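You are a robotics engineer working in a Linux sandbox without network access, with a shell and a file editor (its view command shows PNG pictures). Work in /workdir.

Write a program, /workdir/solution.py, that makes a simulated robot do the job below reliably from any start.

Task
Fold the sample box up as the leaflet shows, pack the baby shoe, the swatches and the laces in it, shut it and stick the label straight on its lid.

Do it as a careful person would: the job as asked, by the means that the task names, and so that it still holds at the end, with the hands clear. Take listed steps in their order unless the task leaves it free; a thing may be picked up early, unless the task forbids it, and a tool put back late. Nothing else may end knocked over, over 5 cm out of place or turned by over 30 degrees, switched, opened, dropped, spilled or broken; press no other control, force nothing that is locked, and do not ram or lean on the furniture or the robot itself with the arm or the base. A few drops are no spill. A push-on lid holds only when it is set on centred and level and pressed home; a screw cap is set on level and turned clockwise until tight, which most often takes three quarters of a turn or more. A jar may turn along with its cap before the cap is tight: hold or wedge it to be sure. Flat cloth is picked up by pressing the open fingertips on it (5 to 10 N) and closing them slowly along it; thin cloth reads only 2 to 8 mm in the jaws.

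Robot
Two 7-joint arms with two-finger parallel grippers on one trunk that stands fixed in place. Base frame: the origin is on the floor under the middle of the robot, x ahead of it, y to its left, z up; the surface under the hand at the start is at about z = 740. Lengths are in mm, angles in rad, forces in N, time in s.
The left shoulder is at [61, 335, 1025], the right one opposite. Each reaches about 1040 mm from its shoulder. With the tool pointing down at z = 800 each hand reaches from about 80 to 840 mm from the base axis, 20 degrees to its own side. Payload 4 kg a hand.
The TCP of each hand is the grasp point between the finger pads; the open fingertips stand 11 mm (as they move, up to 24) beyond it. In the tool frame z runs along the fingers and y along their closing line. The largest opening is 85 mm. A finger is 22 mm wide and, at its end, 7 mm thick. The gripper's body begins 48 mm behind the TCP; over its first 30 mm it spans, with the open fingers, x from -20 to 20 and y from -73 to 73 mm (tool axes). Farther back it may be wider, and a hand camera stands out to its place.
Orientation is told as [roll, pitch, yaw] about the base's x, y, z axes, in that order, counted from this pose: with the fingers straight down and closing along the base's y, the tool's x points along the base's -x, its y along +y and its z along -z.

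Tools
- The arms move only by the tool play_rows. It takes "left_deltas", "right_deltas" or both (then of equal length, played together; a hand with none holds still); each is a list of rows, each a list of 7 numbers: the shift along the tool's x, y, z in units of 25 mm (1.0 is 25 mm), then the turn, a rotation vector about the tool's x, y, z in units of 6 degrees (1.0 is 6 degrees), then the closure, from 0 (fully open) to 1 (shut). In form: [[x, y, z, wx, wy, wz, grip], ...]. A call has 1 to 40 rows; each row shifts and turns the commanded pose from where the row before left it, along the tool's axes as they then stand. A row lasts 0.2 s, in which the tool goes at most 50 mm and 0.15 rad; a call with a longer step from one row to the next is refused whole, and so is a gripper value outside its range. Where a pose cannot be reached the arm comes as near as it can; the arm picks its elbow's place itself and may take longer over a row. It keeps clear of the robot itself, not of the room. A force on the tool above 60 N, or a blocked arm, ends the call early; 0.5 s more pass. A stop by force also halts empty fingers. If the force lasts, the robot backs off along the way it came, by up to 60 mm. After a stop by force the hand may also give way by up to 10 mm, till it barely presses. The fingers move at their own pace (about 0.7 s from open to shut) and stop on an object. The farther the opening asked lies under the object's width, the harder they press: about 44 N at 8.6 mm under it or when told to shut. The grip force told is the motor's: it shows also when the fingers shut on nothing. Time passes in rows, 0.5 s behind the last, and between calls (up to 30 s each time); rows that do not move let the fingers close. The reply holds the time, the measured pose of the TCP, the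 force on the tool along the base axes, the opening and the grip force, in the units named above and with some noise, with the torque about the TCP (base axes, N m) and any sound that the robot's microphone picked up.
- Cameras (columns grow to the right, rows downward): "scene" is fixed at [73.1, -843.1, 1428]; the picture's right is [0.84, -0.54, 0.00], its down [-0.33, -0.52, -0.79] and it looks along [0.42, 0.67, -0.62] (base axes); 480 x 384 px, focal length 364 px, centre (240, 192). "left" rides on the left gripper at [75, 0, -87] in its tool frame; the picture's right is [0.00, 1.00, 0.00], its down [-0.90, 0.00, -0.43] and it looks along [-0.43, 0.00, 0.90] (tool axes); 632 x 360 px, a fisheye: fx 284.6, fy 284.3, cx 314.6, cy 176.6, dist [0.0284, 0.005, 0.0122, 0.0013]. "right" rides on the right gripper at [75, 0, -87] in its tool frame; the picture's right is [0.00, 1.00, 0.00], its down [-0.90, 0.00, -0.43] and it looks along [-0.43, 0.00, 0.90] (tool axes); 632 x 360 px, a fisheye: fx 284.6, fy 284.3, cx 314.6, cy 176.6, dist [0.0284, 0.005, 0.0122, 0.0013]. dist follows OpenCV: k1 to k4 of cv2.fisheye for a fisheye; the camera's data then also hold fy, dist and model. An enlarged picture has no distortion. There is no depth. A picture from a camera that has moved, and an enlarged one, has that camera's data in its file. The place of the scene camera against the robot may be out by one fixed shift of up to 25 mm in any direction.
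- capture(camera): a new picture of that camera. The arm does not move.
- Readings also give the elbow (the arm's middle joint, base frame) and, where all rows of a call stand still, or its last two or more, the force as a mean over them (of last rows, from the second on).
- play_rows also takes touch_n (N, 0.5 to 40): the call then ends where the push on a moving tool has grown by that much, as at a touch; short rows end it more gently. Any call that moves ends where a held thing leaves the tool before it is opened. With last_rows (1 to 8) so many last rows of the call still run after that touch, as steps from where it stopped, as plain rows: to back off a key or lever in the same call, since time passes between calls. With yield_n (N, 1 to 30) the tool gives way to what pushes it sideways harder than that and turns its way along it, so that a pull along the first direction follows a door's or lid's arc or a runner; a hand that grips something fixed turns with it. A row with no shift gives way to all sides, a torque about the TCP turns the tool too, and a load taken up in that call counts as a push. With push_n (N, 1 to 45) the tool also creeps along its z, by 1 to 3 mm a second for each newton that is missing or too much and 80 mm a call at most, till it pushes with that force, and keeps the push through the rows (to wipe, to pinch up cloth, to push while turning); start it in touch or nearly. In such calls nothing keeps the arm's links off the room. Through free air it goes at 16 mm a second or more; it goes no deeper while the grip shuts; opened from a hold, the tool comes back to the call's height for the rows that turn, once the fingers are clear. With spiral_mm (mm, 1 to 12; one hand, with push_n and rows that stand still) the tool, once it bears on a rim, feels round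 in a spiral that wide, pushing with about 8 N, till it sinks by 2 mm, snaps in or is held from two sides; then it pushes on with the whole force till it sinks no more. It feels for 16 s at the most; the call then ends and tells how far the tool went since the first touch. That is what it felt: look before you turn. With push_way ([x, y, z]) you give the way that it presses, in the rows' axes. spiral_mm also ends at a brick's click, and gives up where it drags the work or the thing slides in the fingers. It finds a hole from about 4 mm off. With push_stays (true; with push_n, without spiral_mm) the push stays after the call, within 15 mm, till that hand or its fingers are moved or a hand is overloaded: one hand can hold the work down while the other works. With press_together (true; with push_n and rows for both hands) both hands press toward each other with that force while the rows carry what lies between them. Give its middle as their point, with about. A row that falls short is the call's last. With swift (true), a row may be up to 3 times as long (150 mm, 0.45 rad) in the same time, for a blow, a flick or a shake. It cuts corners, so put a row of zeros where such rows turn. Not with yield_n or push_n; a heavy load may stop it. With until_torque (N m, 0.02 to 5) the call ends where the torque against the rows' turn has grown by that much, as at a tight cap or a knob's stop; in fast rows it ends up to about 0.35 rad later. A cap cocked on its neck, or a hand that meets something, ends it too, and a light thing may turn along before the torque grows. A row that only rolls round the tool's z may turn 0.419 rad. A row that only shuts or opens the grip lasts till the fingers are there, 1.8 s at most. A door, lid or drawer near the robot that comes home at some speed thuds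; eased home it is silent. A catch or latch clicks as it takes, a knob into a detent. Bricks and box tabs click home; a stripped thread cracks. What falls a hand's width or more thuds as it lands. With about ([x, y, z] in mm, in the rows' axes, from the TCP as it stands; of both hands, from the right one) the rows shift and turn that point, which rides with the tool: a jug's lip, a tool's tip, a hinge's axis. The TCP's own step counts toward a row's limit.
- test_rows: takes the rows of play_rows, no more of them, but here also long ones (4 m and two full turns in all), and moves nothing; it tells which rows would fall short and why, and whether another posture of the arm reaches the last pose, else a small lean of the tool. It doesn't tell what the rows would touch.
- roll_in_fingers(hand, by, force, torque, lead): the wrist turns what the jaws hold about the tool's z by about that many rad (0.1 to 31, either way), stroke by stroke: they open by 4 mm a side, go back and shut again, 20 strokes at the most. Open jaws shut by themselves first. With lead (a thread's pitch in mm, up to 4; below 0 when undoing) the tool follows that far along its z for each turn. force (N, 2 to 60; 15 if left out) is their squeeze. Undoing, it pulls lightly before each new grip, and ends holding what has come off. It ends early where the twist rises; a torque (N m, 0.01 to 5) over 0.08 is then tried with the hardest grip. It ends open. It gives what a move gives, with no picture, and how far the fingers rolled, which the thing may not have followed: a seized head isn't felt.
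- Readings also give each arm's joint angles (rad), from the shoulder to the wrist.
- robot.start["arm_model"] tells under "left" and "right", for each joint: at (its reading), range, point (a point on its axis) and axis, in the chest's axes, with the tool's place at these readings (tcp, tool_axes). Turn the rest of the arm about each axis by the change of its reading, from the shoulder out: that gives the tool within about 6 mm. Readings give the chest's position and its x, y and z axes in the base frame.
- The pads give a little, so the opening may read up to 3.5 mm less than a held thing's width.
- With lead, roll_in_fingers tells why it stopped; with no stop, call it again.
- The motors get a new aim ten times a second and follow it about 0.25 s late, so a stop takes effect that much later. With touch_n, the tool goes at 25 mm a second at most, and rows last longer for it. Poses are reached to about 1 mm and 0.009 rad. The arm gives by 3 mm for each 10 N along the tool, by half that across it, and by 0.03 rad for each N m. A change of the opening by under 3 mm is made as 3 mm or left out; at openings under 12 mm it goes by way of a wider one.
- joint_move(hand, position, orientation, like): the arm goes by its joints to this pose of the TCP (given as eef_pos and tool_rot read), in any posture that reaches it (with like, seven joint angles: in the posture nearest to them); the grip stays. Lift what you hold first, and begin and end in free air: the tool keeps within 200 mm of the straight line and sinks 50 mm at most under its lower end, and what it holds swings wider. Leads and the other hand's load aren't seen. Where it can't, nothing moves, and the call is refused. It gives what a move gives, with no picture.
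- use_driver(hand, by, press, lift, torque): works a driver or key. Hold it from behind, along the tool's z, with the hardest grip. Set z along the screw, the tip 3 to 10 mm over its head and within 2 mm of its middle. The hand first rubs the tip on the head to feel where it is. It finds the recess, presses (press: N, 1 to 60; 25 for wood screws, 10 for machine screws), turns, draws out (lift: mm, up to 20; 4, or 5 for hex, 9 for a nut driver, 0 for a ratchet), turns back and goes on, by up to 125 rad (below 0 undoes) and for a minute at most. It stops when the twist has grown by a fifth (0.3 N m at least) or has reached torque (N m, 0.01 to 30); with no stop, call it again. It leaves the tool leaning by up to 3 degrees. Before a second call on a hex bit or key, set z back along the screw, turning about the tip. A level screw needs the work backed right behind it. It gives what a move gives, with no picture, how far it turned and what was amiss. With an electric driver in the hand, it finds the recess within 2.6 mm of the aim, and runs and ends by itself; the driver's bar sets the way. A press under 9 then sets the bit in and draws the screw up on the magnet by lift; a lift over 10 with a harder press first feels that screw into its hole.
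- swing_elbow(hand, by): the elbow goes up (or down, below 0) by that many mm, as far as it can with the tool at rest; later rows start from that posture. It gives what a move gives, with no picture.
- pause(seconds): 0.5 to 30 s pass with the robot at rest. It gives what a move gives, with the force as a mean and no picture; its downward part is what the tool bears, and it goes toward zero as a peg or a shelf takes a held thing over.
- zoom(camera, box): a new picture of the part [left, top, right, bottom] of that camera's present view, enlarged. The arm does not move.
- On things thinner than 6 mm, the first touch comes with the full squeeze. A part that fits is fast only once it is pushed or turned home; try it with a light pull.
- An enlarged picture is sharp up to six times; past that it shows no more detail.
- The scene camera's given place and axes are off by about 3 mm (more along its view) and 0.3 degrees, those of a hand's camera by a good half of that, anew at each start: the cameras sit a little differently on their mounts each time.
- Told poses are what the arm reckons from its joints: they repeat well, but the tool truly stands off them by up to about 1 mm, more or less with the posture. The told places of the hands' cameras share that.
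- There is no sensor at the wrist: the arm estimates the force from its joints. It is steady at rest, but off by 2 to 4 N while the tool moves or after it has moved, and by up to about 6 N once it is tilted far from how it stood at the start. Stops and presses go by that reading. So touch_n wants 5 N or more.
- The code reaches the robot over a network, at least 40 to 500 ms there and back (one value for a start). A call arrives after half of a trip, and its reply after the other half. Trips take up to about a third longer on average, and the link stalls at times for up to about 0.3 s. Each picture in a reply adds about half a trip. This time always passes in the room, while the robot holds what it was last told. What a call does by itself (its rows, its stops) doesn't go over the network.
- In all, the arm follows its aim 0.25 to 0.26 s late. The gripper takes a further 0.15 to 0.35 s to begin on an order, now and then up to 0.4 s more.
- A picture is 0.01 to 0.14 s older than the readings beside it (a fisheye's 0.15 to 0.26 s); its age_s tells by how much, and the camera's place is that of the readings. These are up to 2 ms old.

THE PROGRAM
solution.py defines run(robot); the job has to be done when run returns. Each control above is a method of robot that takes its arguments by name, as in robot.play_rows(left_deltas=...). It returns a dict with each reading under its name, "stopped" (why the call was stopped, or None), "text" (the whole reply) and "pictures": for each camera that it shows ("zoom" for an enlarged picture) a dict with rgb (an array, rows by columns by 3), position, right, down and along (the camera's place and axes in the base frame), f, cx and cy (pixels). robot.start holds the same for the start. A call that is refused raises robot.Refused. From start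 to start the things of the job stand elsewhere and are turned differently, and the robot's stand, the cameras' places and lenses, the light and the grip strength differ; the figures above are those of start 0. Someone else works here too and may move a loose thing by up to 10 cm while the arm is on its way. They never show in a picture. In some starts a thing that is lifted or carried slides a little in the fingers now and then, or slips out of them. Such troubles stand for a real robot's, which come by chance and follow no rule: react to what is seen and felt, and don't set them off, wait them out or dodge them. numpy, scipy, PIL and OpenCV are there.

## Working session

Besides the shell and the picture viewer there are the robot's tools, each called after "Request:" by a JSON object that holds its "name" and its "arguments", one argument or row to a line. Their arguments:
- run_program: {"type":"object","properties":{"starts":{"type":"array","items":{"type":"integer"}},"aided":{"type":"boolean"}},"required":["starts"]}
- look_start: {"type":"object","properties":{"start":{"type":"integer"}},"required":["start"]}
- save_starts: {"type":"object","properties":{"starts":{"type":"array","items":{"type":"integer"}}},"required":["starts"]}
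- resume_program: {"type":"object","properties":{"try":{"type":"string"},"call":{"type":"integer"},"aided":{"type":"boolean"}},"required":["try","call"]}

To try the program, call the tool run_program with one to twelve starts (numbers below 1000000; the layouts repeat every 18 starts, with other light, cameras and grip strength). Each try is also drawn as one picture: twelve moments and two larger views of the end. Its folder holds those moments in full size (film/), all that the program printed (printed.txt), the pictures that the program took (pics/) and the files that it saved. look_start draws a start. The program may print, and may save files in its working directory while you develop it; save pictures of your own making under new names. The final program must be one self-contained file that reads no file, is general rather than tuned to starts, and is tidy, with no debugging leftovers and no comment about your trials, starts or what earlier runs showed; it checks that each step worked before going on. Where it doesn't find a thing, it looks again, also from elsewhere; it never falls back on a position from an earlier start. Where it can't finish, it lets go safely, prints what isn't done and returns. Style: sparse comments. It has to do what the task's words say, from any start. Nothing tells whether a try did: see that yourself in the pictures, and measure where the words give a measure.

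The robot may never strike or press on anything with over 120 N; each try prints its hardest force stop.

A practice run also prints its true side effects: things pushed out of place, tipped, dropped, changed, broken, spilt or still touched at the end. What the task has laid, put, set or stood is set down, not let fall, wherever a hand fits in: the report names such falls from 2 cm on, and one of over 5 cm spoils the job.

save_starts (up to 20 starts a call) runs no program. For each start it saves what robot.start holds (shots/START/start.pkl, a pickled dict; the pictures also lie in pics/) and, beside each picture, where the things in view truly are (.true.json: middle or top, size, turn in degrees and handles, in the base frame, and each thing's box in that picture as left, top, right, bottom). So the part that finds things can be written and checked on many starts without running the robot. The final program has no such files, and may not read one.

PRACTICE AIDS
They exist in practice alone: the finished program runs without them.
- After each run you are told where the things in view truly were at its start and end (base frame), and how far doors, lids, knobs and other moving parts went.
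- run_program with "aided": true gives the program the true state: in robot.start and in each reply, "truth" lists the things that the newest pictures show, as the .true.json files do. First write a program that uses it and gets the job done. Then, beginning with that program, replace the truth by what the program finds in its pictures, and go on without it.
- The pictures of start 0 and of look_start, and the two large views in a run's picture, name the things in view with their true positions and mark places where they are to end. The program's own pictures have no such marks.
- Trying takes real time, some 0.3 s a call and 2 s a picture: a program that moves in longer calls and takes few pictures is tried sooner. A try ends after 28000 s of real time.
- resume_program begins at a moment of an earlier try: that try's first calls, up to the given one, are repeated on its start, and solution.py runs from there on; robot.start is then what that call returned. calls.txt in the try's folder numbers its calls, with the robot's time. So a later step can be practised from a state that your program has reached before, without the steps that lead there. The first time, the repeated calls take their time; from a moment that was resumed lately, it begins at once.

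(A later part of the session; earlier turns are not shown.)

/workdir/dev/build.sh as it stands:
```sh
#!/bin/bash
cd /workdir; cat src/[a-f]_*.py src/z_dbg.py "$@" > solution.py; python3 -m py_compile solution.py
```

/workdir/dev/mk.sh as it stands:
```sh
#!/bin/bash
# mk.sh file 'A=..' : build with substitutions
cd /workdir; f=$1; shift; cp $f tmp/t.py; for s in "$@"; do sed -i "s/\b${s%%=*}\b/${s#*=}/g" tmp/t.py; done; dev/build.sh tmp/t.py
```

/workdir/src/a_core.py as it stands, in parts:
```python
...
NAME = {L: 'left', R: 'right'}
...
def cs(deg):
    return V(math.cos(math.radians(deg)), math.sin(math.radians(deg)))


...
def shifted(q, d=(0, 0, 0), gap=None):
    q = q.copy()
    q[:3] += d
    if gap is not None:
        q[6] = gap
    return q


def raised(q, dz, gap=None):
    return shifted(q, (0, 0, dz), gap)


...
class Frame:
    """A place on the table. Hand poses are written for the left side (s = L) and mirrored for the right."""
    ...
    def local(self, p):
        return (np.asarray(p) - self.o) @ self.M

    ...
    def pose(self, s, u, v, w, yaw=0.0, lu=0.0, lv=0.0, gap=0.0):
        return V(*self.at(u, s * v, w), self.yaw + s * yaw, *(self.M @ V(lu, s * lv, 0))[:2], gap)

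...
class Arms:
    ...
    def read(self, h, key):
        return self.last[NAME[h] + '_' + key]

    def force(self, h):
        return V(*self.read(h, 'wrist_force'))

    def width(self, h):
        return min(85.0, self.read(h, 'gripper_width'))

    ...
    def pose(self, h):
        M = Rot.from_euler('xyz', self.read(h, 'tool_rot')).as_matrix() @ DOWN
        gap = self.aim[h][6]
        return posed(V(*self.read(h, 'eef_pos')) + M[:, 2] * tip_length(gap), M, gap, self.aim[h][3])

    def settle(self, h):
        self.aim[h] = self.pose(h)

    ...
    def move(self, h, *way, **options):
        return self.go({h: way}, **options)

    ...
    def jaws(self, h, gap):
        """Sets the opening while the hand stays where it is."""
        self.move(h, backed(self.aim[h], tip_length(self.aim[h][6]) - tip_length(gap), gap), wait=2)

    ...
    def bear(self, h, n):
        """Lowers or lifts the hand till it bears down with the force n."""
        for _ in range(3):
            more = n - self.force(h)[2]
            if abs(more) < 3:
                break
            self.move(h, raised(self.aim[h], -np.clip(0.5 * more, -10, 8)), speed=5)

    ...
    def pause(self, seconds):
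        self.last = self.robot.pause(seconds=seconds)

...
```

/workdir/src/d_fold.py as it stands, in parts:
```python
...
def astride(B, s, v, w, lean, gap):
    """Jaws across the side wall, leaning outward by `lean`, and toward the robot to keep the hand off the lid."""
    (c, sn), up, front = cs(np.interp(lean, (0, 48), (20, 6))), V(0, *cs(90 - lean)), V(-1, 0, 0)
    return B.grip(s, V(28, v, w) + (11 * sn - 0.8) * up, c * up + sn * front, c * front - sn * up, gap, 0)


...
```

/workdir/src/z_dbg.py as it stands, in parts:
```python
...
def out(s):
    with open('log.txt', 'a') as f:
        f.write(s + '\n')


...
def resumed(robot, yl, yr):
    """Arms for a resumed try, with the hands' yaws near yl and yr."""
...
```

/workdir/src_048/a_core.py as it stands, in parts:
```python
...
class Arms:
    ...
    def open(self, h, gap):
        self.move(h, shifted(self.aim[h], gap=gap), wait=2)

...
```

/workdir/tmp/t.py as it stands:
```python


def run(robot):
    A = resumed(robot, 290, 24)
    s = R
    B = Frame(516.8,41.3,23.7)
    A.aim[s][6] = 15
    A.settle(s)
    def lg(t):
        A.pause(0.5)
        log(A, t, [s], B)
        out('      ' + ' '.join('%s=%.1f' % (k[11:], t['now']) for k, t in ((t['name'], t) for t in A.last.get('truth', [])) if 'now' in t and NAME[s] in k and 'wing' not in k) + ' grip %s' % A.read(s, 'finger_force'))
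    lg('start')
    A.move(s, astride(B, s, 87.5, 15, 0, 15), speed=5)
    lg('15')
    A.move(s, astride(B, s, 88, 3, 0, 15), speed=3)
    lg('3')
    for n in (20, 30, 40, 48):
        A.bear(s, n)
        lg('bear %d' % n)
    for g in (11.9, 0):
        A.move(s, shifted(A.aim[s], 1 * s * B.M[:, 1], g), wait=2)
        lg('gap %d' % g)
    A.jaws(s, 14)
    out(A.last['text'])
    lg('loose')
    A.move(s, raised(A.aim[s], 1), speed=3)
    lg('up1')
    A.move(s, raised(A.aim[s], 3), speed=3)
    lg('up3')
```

Request:
{"name": "resume_program", "arguments": {
  "try": "072_start433",
  "call": 69,
  "aided": true
}}

```text
start 433: the program ran to its end; ended at 178 s after 28 calls; force stops 0; side effects: sample box lid is still touched; sample box left dust is still touched; sample box right side is still touched; sample box right roll is still touched; sample box right inner is still touched; picture: runs/073_start433/film.png
truly, at the start (base frame, mm): sample box middle [467.0, 71.0, 741.0], turned -92.0 degrees; baby shoe middle [435.0, -240.0, 762.0], turned 10.0 degrees; sample box inside top [471.0, 70.0, 743.0], turned -92.0 degrees; swatches middle [554.0, -246.0, 748.0], turned -8.0 degrees; laces middle [346.0, 261.0, 749.0], turned 169.0 degrees; label middle [607.0, 314.0, 815.0], turned -95.0 degrees; sample box left inner wall middle [474.0, 272.0, 741.0], turned to 0.0 degrees (shut 90.0, open 0.0); sample box left wall top middle [473.0, 235.0, 741.0], turned to 0.0 degrees (shut 90.0, open 0.0); sample box left outer wall middle [472.0, 198.0, 741.0], turned to 0.0 degrees (shut 90.0, open 0.0); sample box right wall top middle [461.0, -94.0, 741.0], turned to 0.0 degrees (shut 90.0, open 0.0); sample box right inner wall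 middle [459.0, -131.0, 741.0], turned to 0.0 degrees (shut 90.0, open 0.0); label feeder middle [644.0, 311.0, 777.0], turned -95.0 degrees; sample box right outer wall middle [462.0, -57.0, 741.0], turned to 0.0 degrees (shut 90.0, open 0.0); sample box left front ear middle [375.0, 193.0, 741.0], turned to -0.0 degrees (shut 90.0, open 0.0); sample box left back ear middle [568.0, 186.0, 741.0], turned to 0.0 degrees (shut 90.0, open 0.0); sample box right front ear middle [366.0, -44.0, 741.0], turned to -0.0 degrees (shut 90.0, open 0.0)
truly, at the end (base frame, mm): sample box middle [518.0, 40.0, 741.0], turned -65.0 degrees; baby shoe middle [435.0, -240.0, 762.0], turned 10.0 degrees; sample box inside top [521.0, 42.0, 743.0], turned -65.0 degrees; swatches middle [554.0, -246.0, 748.0], turned -8.0 degrees; laces middle [346.0, 261.0, 749.0], turned 169.0 degrees; label middle [607.0, 314.0, 815.0], turned -95.0 degrees; sample box right outer wall middle [557.0, -45.0, 776.0], turned to 89.7 degrees (shut 90.0, open 0.0); sample box right inner wall middle [553.0, -36.0, 778.0], turned to 105.0 degrees (shut 90.0, open 0.0); sample box right wall top middle [555.0, -42.0, 811.0], turned to 70.5 degrees (shut 90.0, open 0.0); sample box left lid wing middle [537.0, 167.0, 872.0], turned to -0.6 degrees (shut 90.0, open 0.0); sample box right front ear middle [520.0, -58.0, 777.0], turned to 89.8 degrees (shut 90.0, open 0.0); sample box tuck flap middle [590.0, 73.0, 964.0], turned to 0.3 degrees (shut 90.0, open 0.0); sample box back wall middle [575.0, 67.0, 776.0], turned to 91.2 degrees (shut 90.0, open 0.0); sample box lid middle [581.0, 69.0, 872.0], turned to -7.5 degrees (shut 90.0, open 0.0); sample box right lid wing middle [626.0, -28.0, 872.0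], turned to -1.4 degrees (shut 90.0, open 0.0); sample box front wall middle [456.0, 12.0, 775.0], turned to 84.3 degrees (shut 90.0, open 0.0)
truly, parts that move: sample box left inner wall turns from 90 (shut) to 0 (open) degrees: 0 at the start, 0 to 0 on the way, 0 at the end; sample box left wall top turns from 90 (shut) to 0 (open) degrees: 0 at the start, 0 to 0 on the way, -0 at the end; sample box left outer wall turns from 90 (shut) to 0 (open) degrees: 0 at the start, 0 to 0 on the way, 0 at the end; sample box right wall top turns from 90 (shut) to 0 (open) degrees: 0 at the start, 0 to 71.6 on the way, 70.5 at the end; sample box right inner wall turns from 90 (shut) to 0 (open) degrees: 0 at the start, 0 to 132.4 on the way, 105 at the end; sample box right outer wall turns from 90 (shut) to 0 (open) degrees: 0 at the start, -2 to 90.4 on the way, 89.7 at the end; sample box left front ear turns from 90 (shut) to 0 (open) degrees: -0 at the start, -0 to -0 on the way, -0 at the end; sample box left back ear turns from 90 (shut) to 0 (open) degrees: 0 at the start, 0 to 0.1 on the way, 0 at the end
```

```bash
cd /workdir; cat runs/073_start433/log.txt | sed -E 's/ e-?[0-9]+ j[-0-9,|]+//g' | cut -c1-250; cat runs/073_start433/printed.txt | tail
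```

```text
start t150 r[28.0 -86.5 43.2] d[-0 1 1] f[-2 3 6] w16.9 box-1,-1,0/0 B91 Lid-8 RFe90 RBe90 RO90 RT33 RI130
      right wall top=33.4 right inner wall=130.4 right back ear=90.0 right outer wall=90.4 right front ear=89.9 grip 4.8
 !! t152 stopped in row 6 (right hand): the held thing left the tool; the commanded pose is now the measured one
15 t154 r[28.1 -87.7 17.0] d[-0 0 1] f[-1 2 -2] w16.4 box-1,-2,0/0 RT48 RI124
      right back ear=90.0 right inner wall=124.2 right outer wall=90.4 right wall top=48.1 right front ear=90.0 grip 3.3
3 t156 r[29.6 -87.2 11.5] d[-2 -1 -6] f[-1 2 7] w16.1 box-0,-1,0/0
      right back ear=90.0 right outer wall=90.4 right inner wall=123.3 right wall top=50.0 right front ear=90.0 grip 2.5
bear 20 t159 r[30.3 -87.2 9.9] d[-2 -1 -13] f[-6 1 19] w15.6 box-0,-1,0/0 RT63 RI111
      right back ear=89.6 right outer wall=89.9 right inner wall=111.3 right wall top=62.7 right front ear=89.8 grip 2.8
bear 30 t162 r[30.3 -86.8 9.1] d[-2 -1 -19] f[-7 1 29] w16.1 box-0,-1,0/0 RT69 RI105
      right back ear=89.6 right inner wall=105.1 right outer wall=89.9 right wall top=68.9 right front ear=89.8 grip 4.1
bear 40 t164 r[30.6 -86.8 8.7] d[-3 -1 -24] f[-10 -1 37] w16.1 box-0,-1,0/0 RT71 RI103
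      right back ear=89.6 right inner wall=103.1 right outer wall=89.7 right wall top=71.0 right front ear=89.8 grip 3.6
bear 48 t166 r[30.8 -86.8 8.7] d[-3 -1 -30] f[-13 -2 46] w16.1 box0,-0,0/0
      right back ear=89.6 right inner wall=102.6 right outer wall=89.6 right wall top=71.5 right front ear=89.8 grip 3.3
gap 11 t168 r[31.0 -86.9 8.5] d[-3 -2 -29] f[-13 -0 44] w16.1 box0,-0,0/0
      right back ear=89.6 right inner wall=102.8 right outer wall=89.6 right wall top=71.5 right front ear=89.8 grip 15.3
gap 0 t170 r[31.5 -88.6 8.3] d[-4 -1 -29] f[-10 -1 47] w12.7 box-0,-1,1/0 RI108
      right back ear=89.6 right outer wall=89.8 right inner wall=107.5 right wall top=69.7 right front ear=89.7 grip 35.6
t: 173.0
left_eef_pos: [552.5, 147.0, 922.0]
left_tool_rot: [-0.632, -1.375, -0.527]
left_wrist_force: [-0.1, -1.2, 1.7]
left_mean force: [-0.17, -0.36, 1.72]
left_ft_torque: [0.28, 0.25, 0.5]
left_gripper_width: 3.1
left_finger_force: 30.9
left_joint angles: [-0.515, 0.965, -0.358, 2.053, -1.604, 1.112, -0.257]
left_elbow: [357.0, 505.1, 1266.0]
right_eef_pos: [574.5, -30.2, 772.4]
right_tool_rot: [-0.019, -0.344, 0.419]
right_wrist_force: [-0.8, 1.0, 1.9]
right_mean force: [-0.9, 0.26, 1.01]
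right_ft_torque: [-0.11, -0.01, 0.04]
right_gripper_width: 13.5
right_finger_force: 0.1
right_joint angles: [0.115, 0.974, -0.761, 1.67, 1.279, 0.682, 2.0]
right_elbow: [403.9, -296.9, 1265.1]
right joints allow a turn about the tool's z of: [6.283, -1.047]
chest position: [-0.1, 0.3, 1024.9]
chest axes: [[1.0, 0.0, 0.0], [0.0, 1.0, 0.0], [0.0, 0.0, 1.0]]
loose t174 r[32.0 -89.2 10.2] d[-4 -1 -31] f[-0 2 2] w13.5 box1,-2,0/0 RT64 RI112
      right back ear=89.7 right outer wall=90.1 right inner wall=112.4 right wall top=64.1 right front ear=89.8 grip 0.2
up1 t176 r[33.4 -88.0 9.0] d[-5 -2 -29] f[-6 -1 43] w14.8 box1,-2,0/0 RT70 RI105
      right back ear=89.7 right outer wall=89.8 right inner wall=105.1 right wall top=70.3 right front ear=89.8 grip 3.3
up3 t178 r[33.2 -87.9 8.9] d[-5 -2 -26] f[-3 -1 38] w14.3 box1,-2,1/0
      right back ear=89.7 right outer wall=89.7 right inner wall=105.0 right wall top=70.5 right front ear=89.8 grip 2.8
```

```bash
cd /workdir; cat > dev/t_tab.py <<'EOF'


def run(robot):
    A = resumed(robot, YL, YR)
    s = SIDE
    B = Frame(BX)
    A.aim[s][6] = 15
    A.settle(s)
    def lg(t):
        A.pause(0.5)
        T = {t['name']: t.get('now') for t in A.last.get('truth', [])}
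        o, w, i = (T.get('sample box %s %s' % (NAME[s], k), 0) for k in ('outer wall', 'wall top', 'inner wall'))
        p, f = B.local(A.pose(s)[:3]), A.force(s) @ B.M
        lat = 68 * cs(o)[0] + 6.8 * cs(o + w)[0] + 66 * cs(o + w + i)[0]
        out('%-9s p%s f%s gap %.1f grip %.0f  top %.1f tab %.2f  clicks %d' % (t, p.round(1), f.round(), A.width(s), A.read(s, 'finger_force'), w, lat, A.clicks))
    A.move(s, astride(B, s, 87.5, 15, 0, 15), speed=5)
    for g in GAPS:
        A.move(s, astride(B, s, 88, 5, 0, 15), speed=3)
        A.bear(s, PRE)
        lg('pre')
        A.move(s, shifted(A.aim[s], 2 * s * B.M[:, 1], g), wait=4)
        lg('gap %d' % g)
        for n in (30, 40, 48):
            A.bear(s, n)
            lg('bear %d' % n)
            if A.clicks:
                return
        A.jaws(s, 15)
        lg('loose')
        A.move(s, astride(B, s, 88, 14, 0, 15), speed=5)
EOF
dev/mk.sh dev/t_tab.py BX=516.8,41.3,23.7 YL=290 YR=24 SIDE=R PRE=15 'GAPS=(10.5,9.5,8)'
```

```text
(no output)
```

Request:
{"name": "resume_program", "arguments": {
  "try": "072_start433",
  "call": 69,
  "aided": true
}}

```text
start 433: the program ran to its end; ended at 209 s after 52 calls; force stops 0; side effects: sample box lid is still touched; sample box left dust is still touched; sample box right side is still touched; sample box right inner is still touched; picture: runs/074_start433/film.png
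truly, at the start (base frame, mm): sample box middle [467.0, 71.0, 741.0], turned -92.0 degrees; baby shoe middle [435.0, -240.0, 762.0], turned 10.0 degrees; sample box inside top [471.0, 70.0, 743.0], turned -92.0 degrees; swatches middle [554.0, -246.0, 748.0], turned -8.0 degrees; laces middle [346.0, 261.0, 749.0], turned 169.0 degrees; label middle [607.0, 314.0, 815.0], turned -95.0 degrees; sample box left inner wall middle [474.0, 272.0, 741.0], turned to 0.0 degrees (shut 90.0, open 0.0); sample box left wall top middle [473.0, 235.0, 741.0], turned to 0.0 degrees (shut 90.0, open 0.0); sample box left outer wall middle [472.0, 198.0, 741.0], turned to 0.0 degrees (shut 90.0, open 0.0); sample box right wall top middle [461.0, -94.0, 741.0], turned to 0.0 degrees (shut 90.0, open 0.0); sample box right inner wall middle [459.0, -131.0, 741.0], turned to 0.0 degrees (shut 90.0, open 0.0); label feeder middle [644.0, 311.0, 777.0], turned -95.0 degrees; sample box right outer wall middle [462.0, -57.0, 741.0], turned to 0.0 degrees (shut 90.0, open 0.0); sample box left front ear middle [375.0, 193.0, 741.0], turned to -0.0 degrees (shut 90.0, open 0.0); sample box left back ear middle [568.0, 186.0, 741.0], turned to 0.0 degrees (shut 90.0, open 0.0); sample box right front ear middle [366.0, -44.0, 741.0], turned to -0.0 degrees (shut 90.0, open 0.0)
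truly, at the end (base frame, mm): sample box middle [517.0, 40.0, 742.0], turned -66.0 degrees; baby shoe middle [435.0, -240.0, 762.0], turned 10.0 degrees; sample box inside top [521.0, 42.0, 743.0], turned -66.0 degrees; swatches middle [554.0, -246.0, 748.0], turned -8.0 degrees; laces middle [346.0, 261.0, 749.0], turned 169.0 degrees; label middle [607.0, 314.0, 815.0], turned -95.0 degrees; sample box right inner wall middle [551.0, -37.0, 780.0], turned to 113.0 degrees (shut 90.0, open 0.0); sample box right outer wall middle [555.0, -45.0, 776.0], turned to 89.9 degrees (shut 90.0, open 0.0); sample box right wall top middle [554.0, -42.0, 812.0], turned to 61.2 degrees (shut 90.0, open 0.0); sample box left lid wing middle [537.0, 167.0, 872.0], turned to -0.1 degrees (shut 90.0, open 0.0); sample box right front ear middle [519.0, -58.0, 778.0], turned to 89.6 degrees (shut 90.0, open 0.0); sample box tuck flap middle [590.0, 74.0, 964.0], turned to 0.2 degrees (shut 90.0, open 0.0); sample box lid middle [581.0, 69.0, 872.0], turned to -8.1 degrees (shut 90.0, open 0.0); sample box back wall middle [575.0, 66.0, 776.0], turned to 91.3 degrees (shut 90.0, open 0.0); sample box right lid wing middle [625.0, -29.0, 873.0], turned to -1.4 degrees (shut 90.0, open 0.0); sample box front wall middle [455.0, 13.0, 775.0], turned to 84.1 degrees (shut 90.0, open 0.0)
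truly, parts that move: sample box left inner wall turns from 90 (shut) to 0 (open) degrees: 0 at the start, 0 to 0 on the way, 0 at the end; sample box left wall top turns from 90 (shut) to 0 (open) degrees: 0 at the start, 0 to 0 on the way, 0 at the end; sample box left outer wall turns from 90 (shut) to 0 (open) degrees: 0 at the start, 0 to 0.5 on the way, 0.3 at the end; sample box right wall top turns from 90 (shut) to 0 (open) degrees: 0 at the start, 0 to 70.5 on the way, 61.2 at the end; sample box right inner wall turns from 90 (shut) to 0 (open) degrees: 0 at the start, 0 to 132.4 on the way, 113 at the end; sample box right outer wall turns from 90 (shut) to 0 (open) degrees: 0 at the start, 0 to 90.4 on the way, 89.9 at the end; sample box left front ear turns from 90 (shut) to 0 (open) degrees: -0 at the start, -0 to -0 on the way, -0 at the end; sample box left back ear turns from 90 (shut) to 0 (open) degrees: 0 at the start, 0 to 0 on the way, 0 at the end
```

```bash
cd /workdir; cat runs/074_start433/log.txt | cut -c1-150; cat runs/074_start433/printed.txt | tail
```

```text
 !! t151 stopped in row 6 (right hand): the held thing left the tool; the commanded pose is now the measured one
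pre       p[ 29.7 -87.5  10.6] f[-5.  0. 14.] gap 15.6 grip 1  top 55.0 tab -12.61  clicks 0
gap 10    p[ 29.7 -89.6  10.2] f[-3.  2. 12.] gap 10.9 grip 6  top 57.8 tab -8.10  clicks 0
bear 30   p[ 30.  -89.7   8.8] f[-9. -0. 28.] gap 10.9 grip 6  top 69.4 tab -7.97  clicks 0
bear 40   p[ 30.2 -89.6   8.6] f[-11.  -1.  37.] gap 10.9 grip 6  top 69.5 tab -7.97  clicks 0
bear 48   p[ 30.4 -89.4   8.5] f[-13.  -2.  47.] gap 10.9 grip 6  top 69.5 tab -8.09  clicks 0
loose     p[ 29.7 -90.3   9.9] f[ 0.  3. -1.] gap 14.8 grip 0  top 65.1 tab -9.29  clicks 0
pre       p[ 29.2 -87.5   9.1] f[-1.  2. 13.] gap 14.8 grip 1  top 70.3 tab -11.79  clicks 0
gap 9     p[ 29.2 -89.5   9. ] f[-1.  2. 12.] gap 10.9 grip 7  top 69.3 tab -7.74  clicks 0
bear 30   p[ 29.6 -89.4   8.8] f[-6.  1. 28.] gap 10.9 grip 6  top 69.3 tab -7.74  clicks 0
bear 40   p[ 29.9 -89.3   8.8] f[-8. -1. 39.] gap 10.9 grip 6  top 69.4 tab -7.74  clicks 0
bear 48   p[ 30.  -89.2   8.7] f[-8. -1. 45.] gap 10.9 grip 6  top 69.4 tab -7.74  clicks 0
loose     p[ 29.  -90.2  10. ] f[1. 0. 1.] gap 15.1 grip 1  top 64.1 tab -9.46  clicks 0
pre       p[ 29.3 -87.4   9. ] f[-4.  1. 13.] gap 15.6 grip 0  top 70.5 tab -12.37  clicks 0
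gap 8     p[ 29.3 -90.1   9.1] f[-3.  2. 13.] gap 9.9 grip 14  top 69.0 tab -6.35  clicks 0
bear 30   p[ 29.5 -90.    9. ] f[-7.  0. 30.] gap 9.9 grip 14  top 68.9 tab -6.34  clicks 0
bear 40   p[ 29.7 -89.9   8.9] f[-10.  -0.  39.] gap 9.6 grip 14  top 69.6 tab -6.37  clicks 0
bear 48   p[ 30.2 -89.7   8.8] f[-12.  -1.  46.] gap 9.6 grip 14  top 70.4 tab -6.40  clicks 0
loose     p[ 29.5 -90.3   9.7] f[-0.  2.  3.] gap 14.8 grip 0  top 67.4 tab -9.27  clicks 0
```

```bash
cd /workdir; python3 - <<'EOF'
s=open('dev/t_tab.py').read()
i=s.index("    for g in GAPS:")
s=s[:i]+'''    for pre in PRES:
        A.move(s, astride(B, s, 88, 3, 0, 15), speed=3)
        A.bear(s, pre)
        A.bear(s, pre)
        lg('pre')
        A.move(s, shifted(A.aim[s], 2 * s * B.M[:, 1], 0), wait=2)
        lg('shut')
        for n in range(9):
            A.move(s, raised(A.aim[s], 3), speed=1)
            lg('up')
            if A.clicks:
                return
        A.jaws(s, 15)
        lg('loose')
        A.move(s, astride(B, s, 88, 14, 0, 15), speed=5)
'''
open('dev/t_tab.py','w').write(s)
EOF
dev/mk.sh dev/t_tab.py BX=516.8,41.3,23.7 YL=290 YR=24 SIDE=R 'PRES=(44,36)'
```

```text
(no output)
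```

Request:
{"name": "resume_program", "arguments": {
  "try": "072_start433",
  "call": 69,
  "aided": true
}}

```text
start 433: the program ran to its end; ended at 217 s after 61 calls; force stops 0; side effects: sample box lid is still touched; sample box left dust is still touched; sample box right side is still touched; sample box right inner is still touched; picture: runs/075_start433/film.png
truly, at the start (base frame, mm): sample box middle [467.0, 71.0, 741.0], turned -92.0 degrees; baby shoe middle [435.0, -240.0, 762.0], turned 10.0 degrees; sample box inside top [471.0, 70.0, 743.0], turned -92.0 degrees; swatches middle [554.0, -246.0, 748.0], turned -8.0 degrees; laces middle [346.0, 261.0, 749.0], turned 169.0 degrees; label middle [607.0, 314.0, 815.0], turned -95.0 degrees; sample box left inner wall middle [474.0, 272.0, 741.0], turned to 0.0 degrees (shut 90.0, open 0.0); sample box left wall top middle [473.0, 235.0, 741.0], turned to 0.0 degrees (shut 90.0, open 0.0); sample box left outer wall middle [472.0, 198.0, 741.0], turned to 0.0 degrees (shut 90.0, open 0.0); sample box right wall top middle [461.0, -94.0, 741.0], turned to 0.0 degrees (shut 90.0, open 0.0); sample box right inner wall middle [459.0, -131.0, 741.0], turned to 0.0 degrees (shut 90.0, open 0.0); label feeder middle [644.0, 311.0, 777.0], turned -95.0 degrees; sample box right outer wall middle [462.0, -57.0, 741.0], turned to 0.0 degrees (shut 90.0, open 0.0); sample box left front ear middle [375.0, 193.0, 741.0], turned to -0.0 degrees (shut 90.0, open 0.0); sample box left back ear middle [568.0, 186.0, 741.0], turned to 0.0 degrees (shut 90.0, open 0.0); sample box right front ear middle [366.0, -44.0, 741.0], turned to -0.0 degrees (shut 90.0, open 0.0)
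truly, at the end (base frame, mm): sample box middle [517.0, 40.0, 742.0], turned -66.0 degrees; baby shoe middle [435.0, -240.0, 762.0], turned 10.0 degrees; sample box inside top [520.0, 41.0, 743.0], turned -66.0 degrees; swatches middle [554.0, -246.0, 748.0], turned -8.0 degrees; laces middle [346.0, 261.0, 749.0], turned 169.0 degrees; label middle [607.0, 314.0, 815.0], turned -95.0 degrees; sample box right inner wall middle [551.0, -37.0, 780.0], turned to 112.5 degrees (shut 90.0, open 0.0); sample box right outer wall middle [554.0, -46.0, 776.0], turned to 89.9 degrees (shut 90.0, open 0.0); sample box right wall top middle [553.0, -43.0, 812.0], turned to 61.6 degrees (shut 90.0, open 0.0); sample box left lid wing middle [537.0, 167.0, 872.0], turned to 0.2 degrees (shut 90.0, open 0.0); sample box right front ear middle [518.0, -58.0, 778.0], turned to 89.6 degrees (shut 90.0, open 0.0); sample box tuck flap middle [590.0, 73.0, 964.0], turned to 0.2 degrees (shut 90.0, open 0.0); sample box lid middle [580.0, 69.0, 872.0], turned to -8.1 degrees (shut 90.0, open 0.0); sample box back wall middle [574.0, 66.0, 776.0], turned to 91.2 degrees (shut 90.0, open 0.0); sample box right lid wing middle [625.0, -29.0, 873.0], turned to -1.4 degrees (shut 90.0, open 0.0); sample box front wall middle [455.0, 12.0, 775.0], turned to 84.2 degrees (shut 90.0, open 0.0)
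truly, parts that move: sample box left inner wall turns from 90 (shut) to 0 (open) degrees: 0 at the start, 0 to 0 on the way, 0 at the end; sample box left wall top turns from 90 (shut) to 0 (open) degrees: 0 at the start, 0 to 0 on the way, 0 at the end; sample box left outer wall turns from 90 (shut) to 0 (open) degrees: 0 at the start, 0 to 0.5 on the way, 0.4 at the end; sample box right wall top turns from 90 (shut) to 0 (open) degrees: 0 at the start, 0 to 72.6 on the way, 61.6 at the end; sample box right inner wall turns from 90 (shut) to 0 (open) degrees: 0 at the start, 0 to 132.4 on the way, 112.5 at the end; sample box right outer wall turns from 90 (shut) to 0 (open) degrees: 0 at the start, 0 to 90.4 on the way, 89.9 at the end; sample box left front ear turns from 90 (shut) to 0 (open) degrees: -0 at the start, -0 to -0 on the way, -0 at the end; sample box left back ear turns from 90 (shut) to 0 (open) degrees: 0 at the start, 0 to 0 on the way, 0 at the end
```

```bash
cd /workdir; cat runs/075_start433/log.txt | cut -c1-150; cat runs/075_start433/printed.txt | tail
```

```text
 !! t151 stopped in row 6 (right hand): the held thing left the tool; the commanded pose is now the measured one
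pre       p[ 30.5 -87.5   8.5] f[-13.  -3.  43.] gap 16.9 grip 5  top 71.6 tab -13.09  clicks 0
shut      p[ 31.1 -88.7   8.2] f[-10.   0.  42.] gap 12.7 grip 29  top 69.7 tab -9.47  clicks 0
up        p[ 31.1 -89.2   8.3] f[-9. -1. 40.] gap 11.7 grip 25  top 69.7 tab -8.32  clicks 0
up        p[ 31.2 -89.4   8.4] f[-6. -0. 32.] gap 11.2 grip 24  top 69.5 tab -7.86  clicks 0
up        p[ 31.3 -89.6   8.4] f[-4.  2. 28.] gap 10.4 grip 20  top 69.5 tab -7.05  clicks 0
up        p[ 31.5 -90.2   8.5] f[-1.  1. 22.] gap 9.9 grip 33  top 70.0 tab -6.38  clicks 0
up        p[ 31.5 -90.2   8.5] f[ 1.  0. 19.] gap 9.9 grip 32  top 69.9 tab -6.26  clicks 0
up        p[ 31.3 -90.2   8.5] f[ 2.  1. 15.] gap 9.6 grip 32  top 69.8 tab -6.26  clicks 0
up        p[ 29.2 -90.2   8.2] f[-0.  1. 11.] gap 9.6 grip 32  top 69.7 tab -6.38  clicks 0
up        p[ 29.2 -90.3   8.3] f[2. 1. 5.] gap 9.6 grip 32  top 69.6 tab -6.26  clicks 0
up        p[ 28.2 -90.6   8.4] f[1. 1. 1.] gap 9.1 grip 32  top 69.4 tab -6.37  clicks 0
loose     p[ 28.6 -90.    9.5] f[-0.  1.  2.] gap 15.1 grip 1  top 67.6 tab -9.85  clicks 0
pre       p[ 29.3 -86.9   8.7] f[-11.  -1.  35.] gap 16.1 grip 3  top 70.9 tab -13.09  clicks 0
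shut      p[ 30.1 -90.    8.6] f[-7. -1. 32.] gap 9.6 grip 28  top 71.8 tab -6.34  clicks 0
up        p[ 30.1 -90.1   8.5] f[-6. -2. 29.] gap 9.6 grip 28  top 72.3 tab -6.24  clicks 0
up        p[ 30.1 -89.9   8.6] f[-5. -1. 24.] gap 9.6 grip 27  top 72.3 tab -6.36  clicks 0
up        p[ 30.2 -89.9   8.6] f[-2.  0. 19.] gap 9.6 grip 27  top 72.5 tab -6.25  clicks 0
up        p[ 30.2 -90.    8.6] f[-0.  0. 14.] gap 9.1 grip 27  top 72.5 tab -6.36  clicks 0
up        p[ 30.1 -90.    8.6] f[2. 1. 9.] gap 9.1 grip 27  top 72.5 tab -6.36  clicks 0
up        p[ 29.7 -90.2   8.6] f[1. 0. 5.] gap 9.1 grip 27  top 72.6 tab -6.25  clicks 0
up        p[ 28.5 -90.1   8.3] f[1. 1. 2.] gap 9.1 grip 27  top 72.6 tab -6.37  clicks 0
up        p[ 27.3 -90.3   9. ] f[-0.  0. -2.] gap 9.1 grip 27  top 72.6 tab -6.37  clicks 0
up        p[ 27.9 -90.6  11. ] f[ 0. -2. -5.] gap 9.1 grip 27  top 72.5 tab -6.25  clicks 0
loose     p[ 27.4 -89.8  12.9] f[-0.  3. -1.] gap 15.1 grip 1  top 63.2 tab -10.67  clicks 0
```

```bash
cd /workdir; python3 - <<'EOF'
s=open('dev/t_tab.py').read()
i=s.index("    for pre in PRES:")
s=s[:i]+'''    for g in GAPS:
        A.move(s, astride(B, s, 89.5, 9, 0, 15), speed=3)
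        A.move(s, shifted(A.aim[s], gap=g), wait=4)
        lg('gap %.1f' % g)
        for n in (25, 40, 48):
            A.bear(s, n)
            lg('bear %d' % n)
            if A.clicks:
                return
        A.move(s, raised(A.aim[s], 15), speed=5)
        A.jaws(s, 15)
        lg('loose')
        A.move(s, astride(B, s, 88, 14, 0, 15), speed=5)
'''
open('dev/t_tab.py','w').write(s)
EOF
dev/mk.sh dev/t_tab.py BX=516.8,41.3,23.7 YL=290 YR=24 SIDE=R 'GAPS=(10,9.5,9,8.5,8)'
```

```text
(no output)
```

Request:
{"name": "resume_program", "arguments": {
  "try": "072_start433",
  "call": 69,
  "aided": true
}}

```text
start 433: the program ran to its end; ended at 181 s after 30 calls; force stops 0; side effects: sample box is still touched; sample box lid is still touched; sample box left dust is still touched; sample box right side is still touched; sample box right roll is still touched; picture: runs/076_start433/film.png
truly, at the start (base frame, mm): sample box middle [467.0, 71.0, 741.0], turned -92.0 degrees; baby shoe middle [435.0, -240.0, 762.0], turned 10.0 degrees; sample box inside top [471.0, 70.0, 743.0], turned -92.0 degrees; swatches middle [554.0, -246.0, 748.0], turned -8.0 degrees; laces middle [346.0, 261.0, 749.0], turned 169.0 degrees; label middle [607.0, 314.0, 815.0], turned -95.0 degrees; sample box left inner wall middle [474.0, 272.0, 741.0], turned to 0.0 degrees (shut 90.0, open 0.0); sample box left wall top middle [473.0, 235.0, 741.0], turned to 0.0 degrees (shut 90.0, open 0.0); sample box left outer wall middle [472.0, 198.0, 741.0], turned to 0.0 degrees (shut 90.0, open 0.0); sample box right wall top middle [461.0, -94.0, 741.0], turned to 0.0 degrees (shut 90.0, open 0.0); sample box right inner wall middle [459.0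, -131.0, 741.0], turned to 0.0 degrees (shut 90.0, open 0.0); label feeder middle [644.0, 311.0, 777.0], turned -95.0 degrees; sample box right outer wall middle [462.0, -57.0, 741.0], turned to 0.0 degrees (shut 90.0, open 0.0); sample box left front ear middle [375.0, 193.0, 741.0], turned to -0.0 degrees (shut 90.0, open 0.0); sample box left back ear middle [568.0, 186.0, 741.0], turned to 0.0 degrees (shut 90.0, open 0.0); sample box right front ear middle [366.0, -44.0, 741.0], turned to -0.0 degrees (shut 90.0, open 0.0)
truly, at the end (base frame, mm): sample box middle [517.0, 41.0, 742.0], turned -66.0 degrees; baby shoe middle [435.0, -240.0, 762.0], turned 10.0 degrees; sample box inside top [521.0, 43.0, 743.0], turned -66.0 degrees; swatches middle [554.0, -246.0, 748.0], turned -8.0 degrees; laces middle [346.0, 261.0, 749.0], turned 169.0 degrees; label middle [607.0, 314.0, 815.0], turned -95.0 degrees; sample box right inner wall middle [552.0, -38.0, 776.0], turned to 92.1 degrees (shut 90.0, open 0.0); sample box right outer wall middle [555.0, -44.0, 776.0], turned to 89.9 degrees (shut 90.0, open 0.0); sample box right wall top middle [554.0, -41.0, 810.0], turned to 88.3 degrees (shut 90.0, open 0.0); sample box left lid wing middle [537.0, 167.0, 873.0], turned to -0.1 degrees (shut 90.0, open 0.0); sample box right front ear middle [521.0, -56.0, 775.0], turned to 89.6 degrees (shut 90.0, open 0.0); sample box tuck flap middle [590.0, 73.0, 964.0], turned to 0.3 degrees (shut 90.0, open 0.0); sample box lid middle [580.0, 69.0, 872.0], turned to -7.5 degrees (shut 90.0, open 0.0); sample box back wall middle [575.0, 67.0, 776.0], turned to 91.1 degrees (shut 90.0, open 0.0); sample box right lid wing middle [625.0, -28.0, 872.0], turned to -1.4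 degrees (shut 90.0, open 0.0); sample box front wall middle [457.0, 14.0, 775.0], turned to 87.9 degrees (shut 90.0, open 0.0)
truly, parts that move: sample box left inner wall turns from 90 (shut) to 0 (open) degrees: 0 at the start, 0 to 0 on the way, 0 at the end; sample box left wall top turns from 90 (shut) to 0 (open) degrees: 0 at the start, 0 to 0 on the way, 0 at the end; sample box left outer wall turns from 90 (shut) to 0 (open) degrees: 0 at the start, 0 to 0.5 on the way, 0.3 at the end; sample box right wall top turns from 90 (shut) to 0 (open) degrees: 0 at the start, 0 to 88.3 on the way, 88.3 at the end; sample box right inner wall turns from 90 (shut) to 0 (open) degrees: 0 at the start, 0 to 132.4 on the way, 92.1 at the end; sample box right outer wall turns from 90 (shut) to 0 (open) degrees: 0 at the start, 0 to 90.4 on the way, 89.9 at the end; sample box left front ear turns from 90 (shut) to 0 (open) degrees: -0 at the start, -0 to -0 on the way, -0 at the end; sample box left back ear turns from 90 (shut) to 0 (open) degrees: 0 at the start, 0 to 0 on the way, 0 at the end
```

```bash
cd /workdir; cat runs/076_start433/log.txt | cut -c1-150; cat runs/076_start433/printed.txt | tail
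```

```text
 !! t151 stopped in row 6 (right hand): the held thing left the tool; the commanded pose is now the measured one
gap 10.0  p[ 28.2 -90.   11.1] f[ 0.  1. -1.] gap 9.1 grip 16  top 58.5 tab -6.41  clicks 0
bear 25   p[ 30.3 -89.2  10.4] f[-7. -2. 25.] gap 9.1 grip 15  top 60.9 tab -6.44  clicks 0
bear 40   p[ 30.8 -89.4   9.2] f[-12.  -3.  38.] gap 9.1 grip 16  top 68.2 tab -6.32  clicks 0
bear 48   p[ 31.1 -89.3   8.9] f[-12.  -3.  46.] gap 9.1 grip 16  top 70.0 tab -6.39  clicks 0
loose     p[ 30.4 -89.7  10.3] f[1. 1. 2.] gap 14.8 grip 0  top 66.4 tab -9.69  clicks 0
gap 9.5   p[ 28.1 -89.5  12.1] f[-1. -0. -1.] gap 9.9 grip 2  top 59.6 tab -7.29  clicks 0
bear 25   p[ 29.3 -89.4   8.8] f[-7. -3. 25.] gap 10.4 grip 2  top 70.0 tab -7.30  clicks 0
 !! t180 heard: click, click
bear 40   p[ 29.4 -88.9   7.1] f[-11.  -4.  38.] gap 10.4 grip 3  top 88.3 tab -6.33  clicks 2
```

```bash
cd /workdir; python3 - <<'EOF'
s=open('dev/t_tab.py').read()
i=s.index("    for g in GAPS:")
s=s[:i]+'''    for g, v in GAPS:
        A.move(s, astride(B, s, 89.5, 9, 0, 15), speed=3)
        A.move(s, astride(B, s, 91, 9, 0, g), wait=2)
        lg('gap %.1f' % g)
        for x in v:
            A.move(s, astride(B, s, x, 9, 0, g), speed=2)
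            lg('v %.1f' % x)
        for n in (25, 42):
            A.bear(s, n)
            lg('bear %d' % n)
            if A.clicks:
                return
        A.move(s, raised(A.aim[s], 15), speed=5)
        A.jaws(s, 15)
        lg('loose')
        A.move(s, astride(B, s, 88, 14, 0, 15), speed=5)
'''
s=s.replace("top %.1f tab","outer %.1f top %.1f tab").replace("'finger_force'), w,","'finger_force'), o, w,")
open('dev/t_tab.py','w').write(s)
EOF
dev/mk.sh dev/t_tab.py BX=516.8,41.3,23.7 YL=290 YR=24 SIDE=R 'GAPS=((12,(93,95,97)),(11,(93,95)))'
```

```text
(no output)
```

Request:
{"name": "resume_program", "arguments": {
  "try": "072_start433",
  "call": 69,
  "aided": true
}}

```text
start 433: the program ran to its end; ended at 168 s after 21 calls; force stops 0; side effects: sample box is still touched; sample box lid is still touched; sample box left dust is still touched; sample box right roll is still touched; sample box right inner is still touched; picture: runs/077_start433/film.png
truly, at the start (base frame, mm): sample box middle [467.0, 71.0, 741.0], turned -92.0 degrees; baby shoe middle [435.0, -240.0, 762.0], turned 10.0 degrees; sample box inside top [471.0, 70.0, 743.0], turned -92.0 degrees; swatches middle [554.0, -246.0, 748.0], turned -8.0 degrees; laces middle [346.0, 261.0, 749.0], turned 169.0 degrees; label middle [607.0, 314.0, 815.0], turned -95.0 degrees; sample box left inner wall middle [474.0, 272.0, 741.0], turned to 0.0 degrees (shut 90.0, open 0.0); sample box left wall top middle [473.0, 235.0, 741.0], turned to 0.0 degrees (shut 90.0, open 0.0); sample box left outer wall middle [472.0, 198.0, 741.0], turned to 0.0 degrees (shut 90.0, open 0.0); sample box right wall top middle [461.0, -94.0, 741.0], turned to 0.0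 degrees (shut 90.0, open 0.0); sample box right inner wall middle [459.0, -131.0, 741.0], turned to 0.0 degrees (shut 90.0, open 0.0); label feeder middle [644.0, 311.0, 777.0], turned -95.0 degrees; sample box right outer wall middle [462.0, -57.0, 741.0], turned to 0.0 degrees (shut 90.0, open 0.0); sample box left front ear middle [375.0, 193.0, 741.0], turned to -0.0 degrees (shut 90.0, open 0.0); sample box left back ear middle [568.0, 186.0, 741.0], turned to 0.0 degrees (shut 90.0, open 0.0); sample box right front ear middle [366.0, -44.0, 741.0], turned to -0.0 degrees (shut 90.0, open 0.0)
truly, at the end (base frame, mm): sample box middle [518.0, 38.0, 741.0], turned -65.0 degrees; baby shoe middle [435.0, -240.0, 762.0], turned 10.0 degrees; sample box inside top [521.0, 40.0, 743.0], turned -65.0 degrees; swatches middle [554.0, -246.0, 748.0], turned -8.0 degrees; label middle [607.0, 314.0, 815.0], turned -95.0 degrees; sample box right outer wall middle [557.0, -47.0, 776.0], turned to 90.0 degrees (shut 90.0, open 0.0); sample box right inner wall middle [554.0, -41.0, 776.0], turned to 91.1 degrees (shut 90.0, open 0.0); sample box right wall top middle [555.0, -43.0, 810.0], turned to 89.3 degrees (shut 90.0, open 0.0); sample box left lid wing middle [536.0, 165.0, 872.0], turned to -0.6 degrees (shut 90.0, open 0.0); sample box right front ear middle [522.0, -59.0, 775.0], turned to 89.6 degrees (shut 90.0, open 0.0); sample box tuck flap middle [590.0, 72.0, 964.0], turned to 0.3 degrees (shut 90.0, open 0.0); sample box lid middle [581.0, 67.0, 872.0], turned to -7.5 degrees (shut 90.0, open 0.0); sample box back wall middle [575.0, 65.0, 776.0], turned to 91.1 degrees (shut 90.0, open 0.0); sample box right lid wing middle [627.0, -30.0, 872.0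], turned to -1.4 degrees (shut 90.0, open 0.0); sample box front wall middle [459.0, 11.0, 775.0], turned to 87.9 degrees (shut 90.0, open 0.0); sample box left back ear middle [526.0, 173.0, 774.0], turned to 0.0 degrees (shut 90.0, open 0.0)
truly, parts that move: sample box left inner wall turns from 90 (shut) to 0 (open) degrees: 0 at the start, 0 to 0 on the way, 0 at the end; sample box left wall top turns from 90 (shut) to 0 (open) degrees: 0 at the start, 0 to 0 on the way, 0 at the end; sample box left outer wall turns from 90 (shut) to 0 (open) degrees: 0 at the start, 0 to 0.6 on the way, 0.6 at the end; sample box right wall top turns from 90 (shut) to 0 (open) degrees: 0 at the start, 0 to 89.3 on the way, 89.3 at the end; sample box right inner wall turns from 90 (shut) to 0 (open) degrees: 0 at the start, 0 to 132.4 on the way, 91.1 at the end; sample box right outer wall turns from 90 (shut) to 0 (open) degrees: 0 at the start, 0 to 90.4 on the way, 90 at the end; sample box left front ear turns from 90 (shut) to 0 (open) degrees: -0 at the start, -0 to -0 on the way, -0 at the end; sample box left back ear turns from 90 (shut) to 0 (open) degrees: 0 at the start, 0 to 0 on the way, 0 at the end
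```

```bash
cd /workdir; cat runs/077_start433/log.txt | cut -c1-150; cat runs/077_start433/printed.txt | tail
```

```text
 !! t151 stopped in row 6 (right hand): the held thing left the tool; the commanded pose is now the measured one
gap 12.0  p[ 28.3 -90.5  11.9] f[ 0.  3. -1.] gap 11.7 grip 2  outer 90.4 top 55.5 tab -8.87  clicks 0
v 93.0    p[ 28.3 -92.1  12.4] f[ 1.  4. -1.] gap 11.2 grip 1  outer 90.4 top 57.0 tab -7.82  clicks 0
 !! t158 stopped in row 1 (right hand): the held thing left the tool; the commanded pose is now the measured one
v 95.0    p[ 28.3 -93.6  12.5] f[-1.  4. -1.] gap 11.2 grip 2  outer 90.4 top 58.9 tab -6.55  clicks 0
v 97.0    p[ 28.1 -94.6  12.6] f[ 0.  6. -0.] gap 11.2 grip 2  outer 90.4 top 59.5 tab -6.36  clicks 0
bear 25   p[ 29.7 -93.7   8.8] f[-5.  3. 24.] gap 11.2 grip 2  outer 90.0 top 69.5 tab -6.37  clicks 0
 !! t166 heard: click, click
bear 42   p[ 30.  -93.    6.9] f[-10.   2.  39.] gap 10.9 grip 0  outer 90.0 top 89.3 tab -6.34  clicks 2
```

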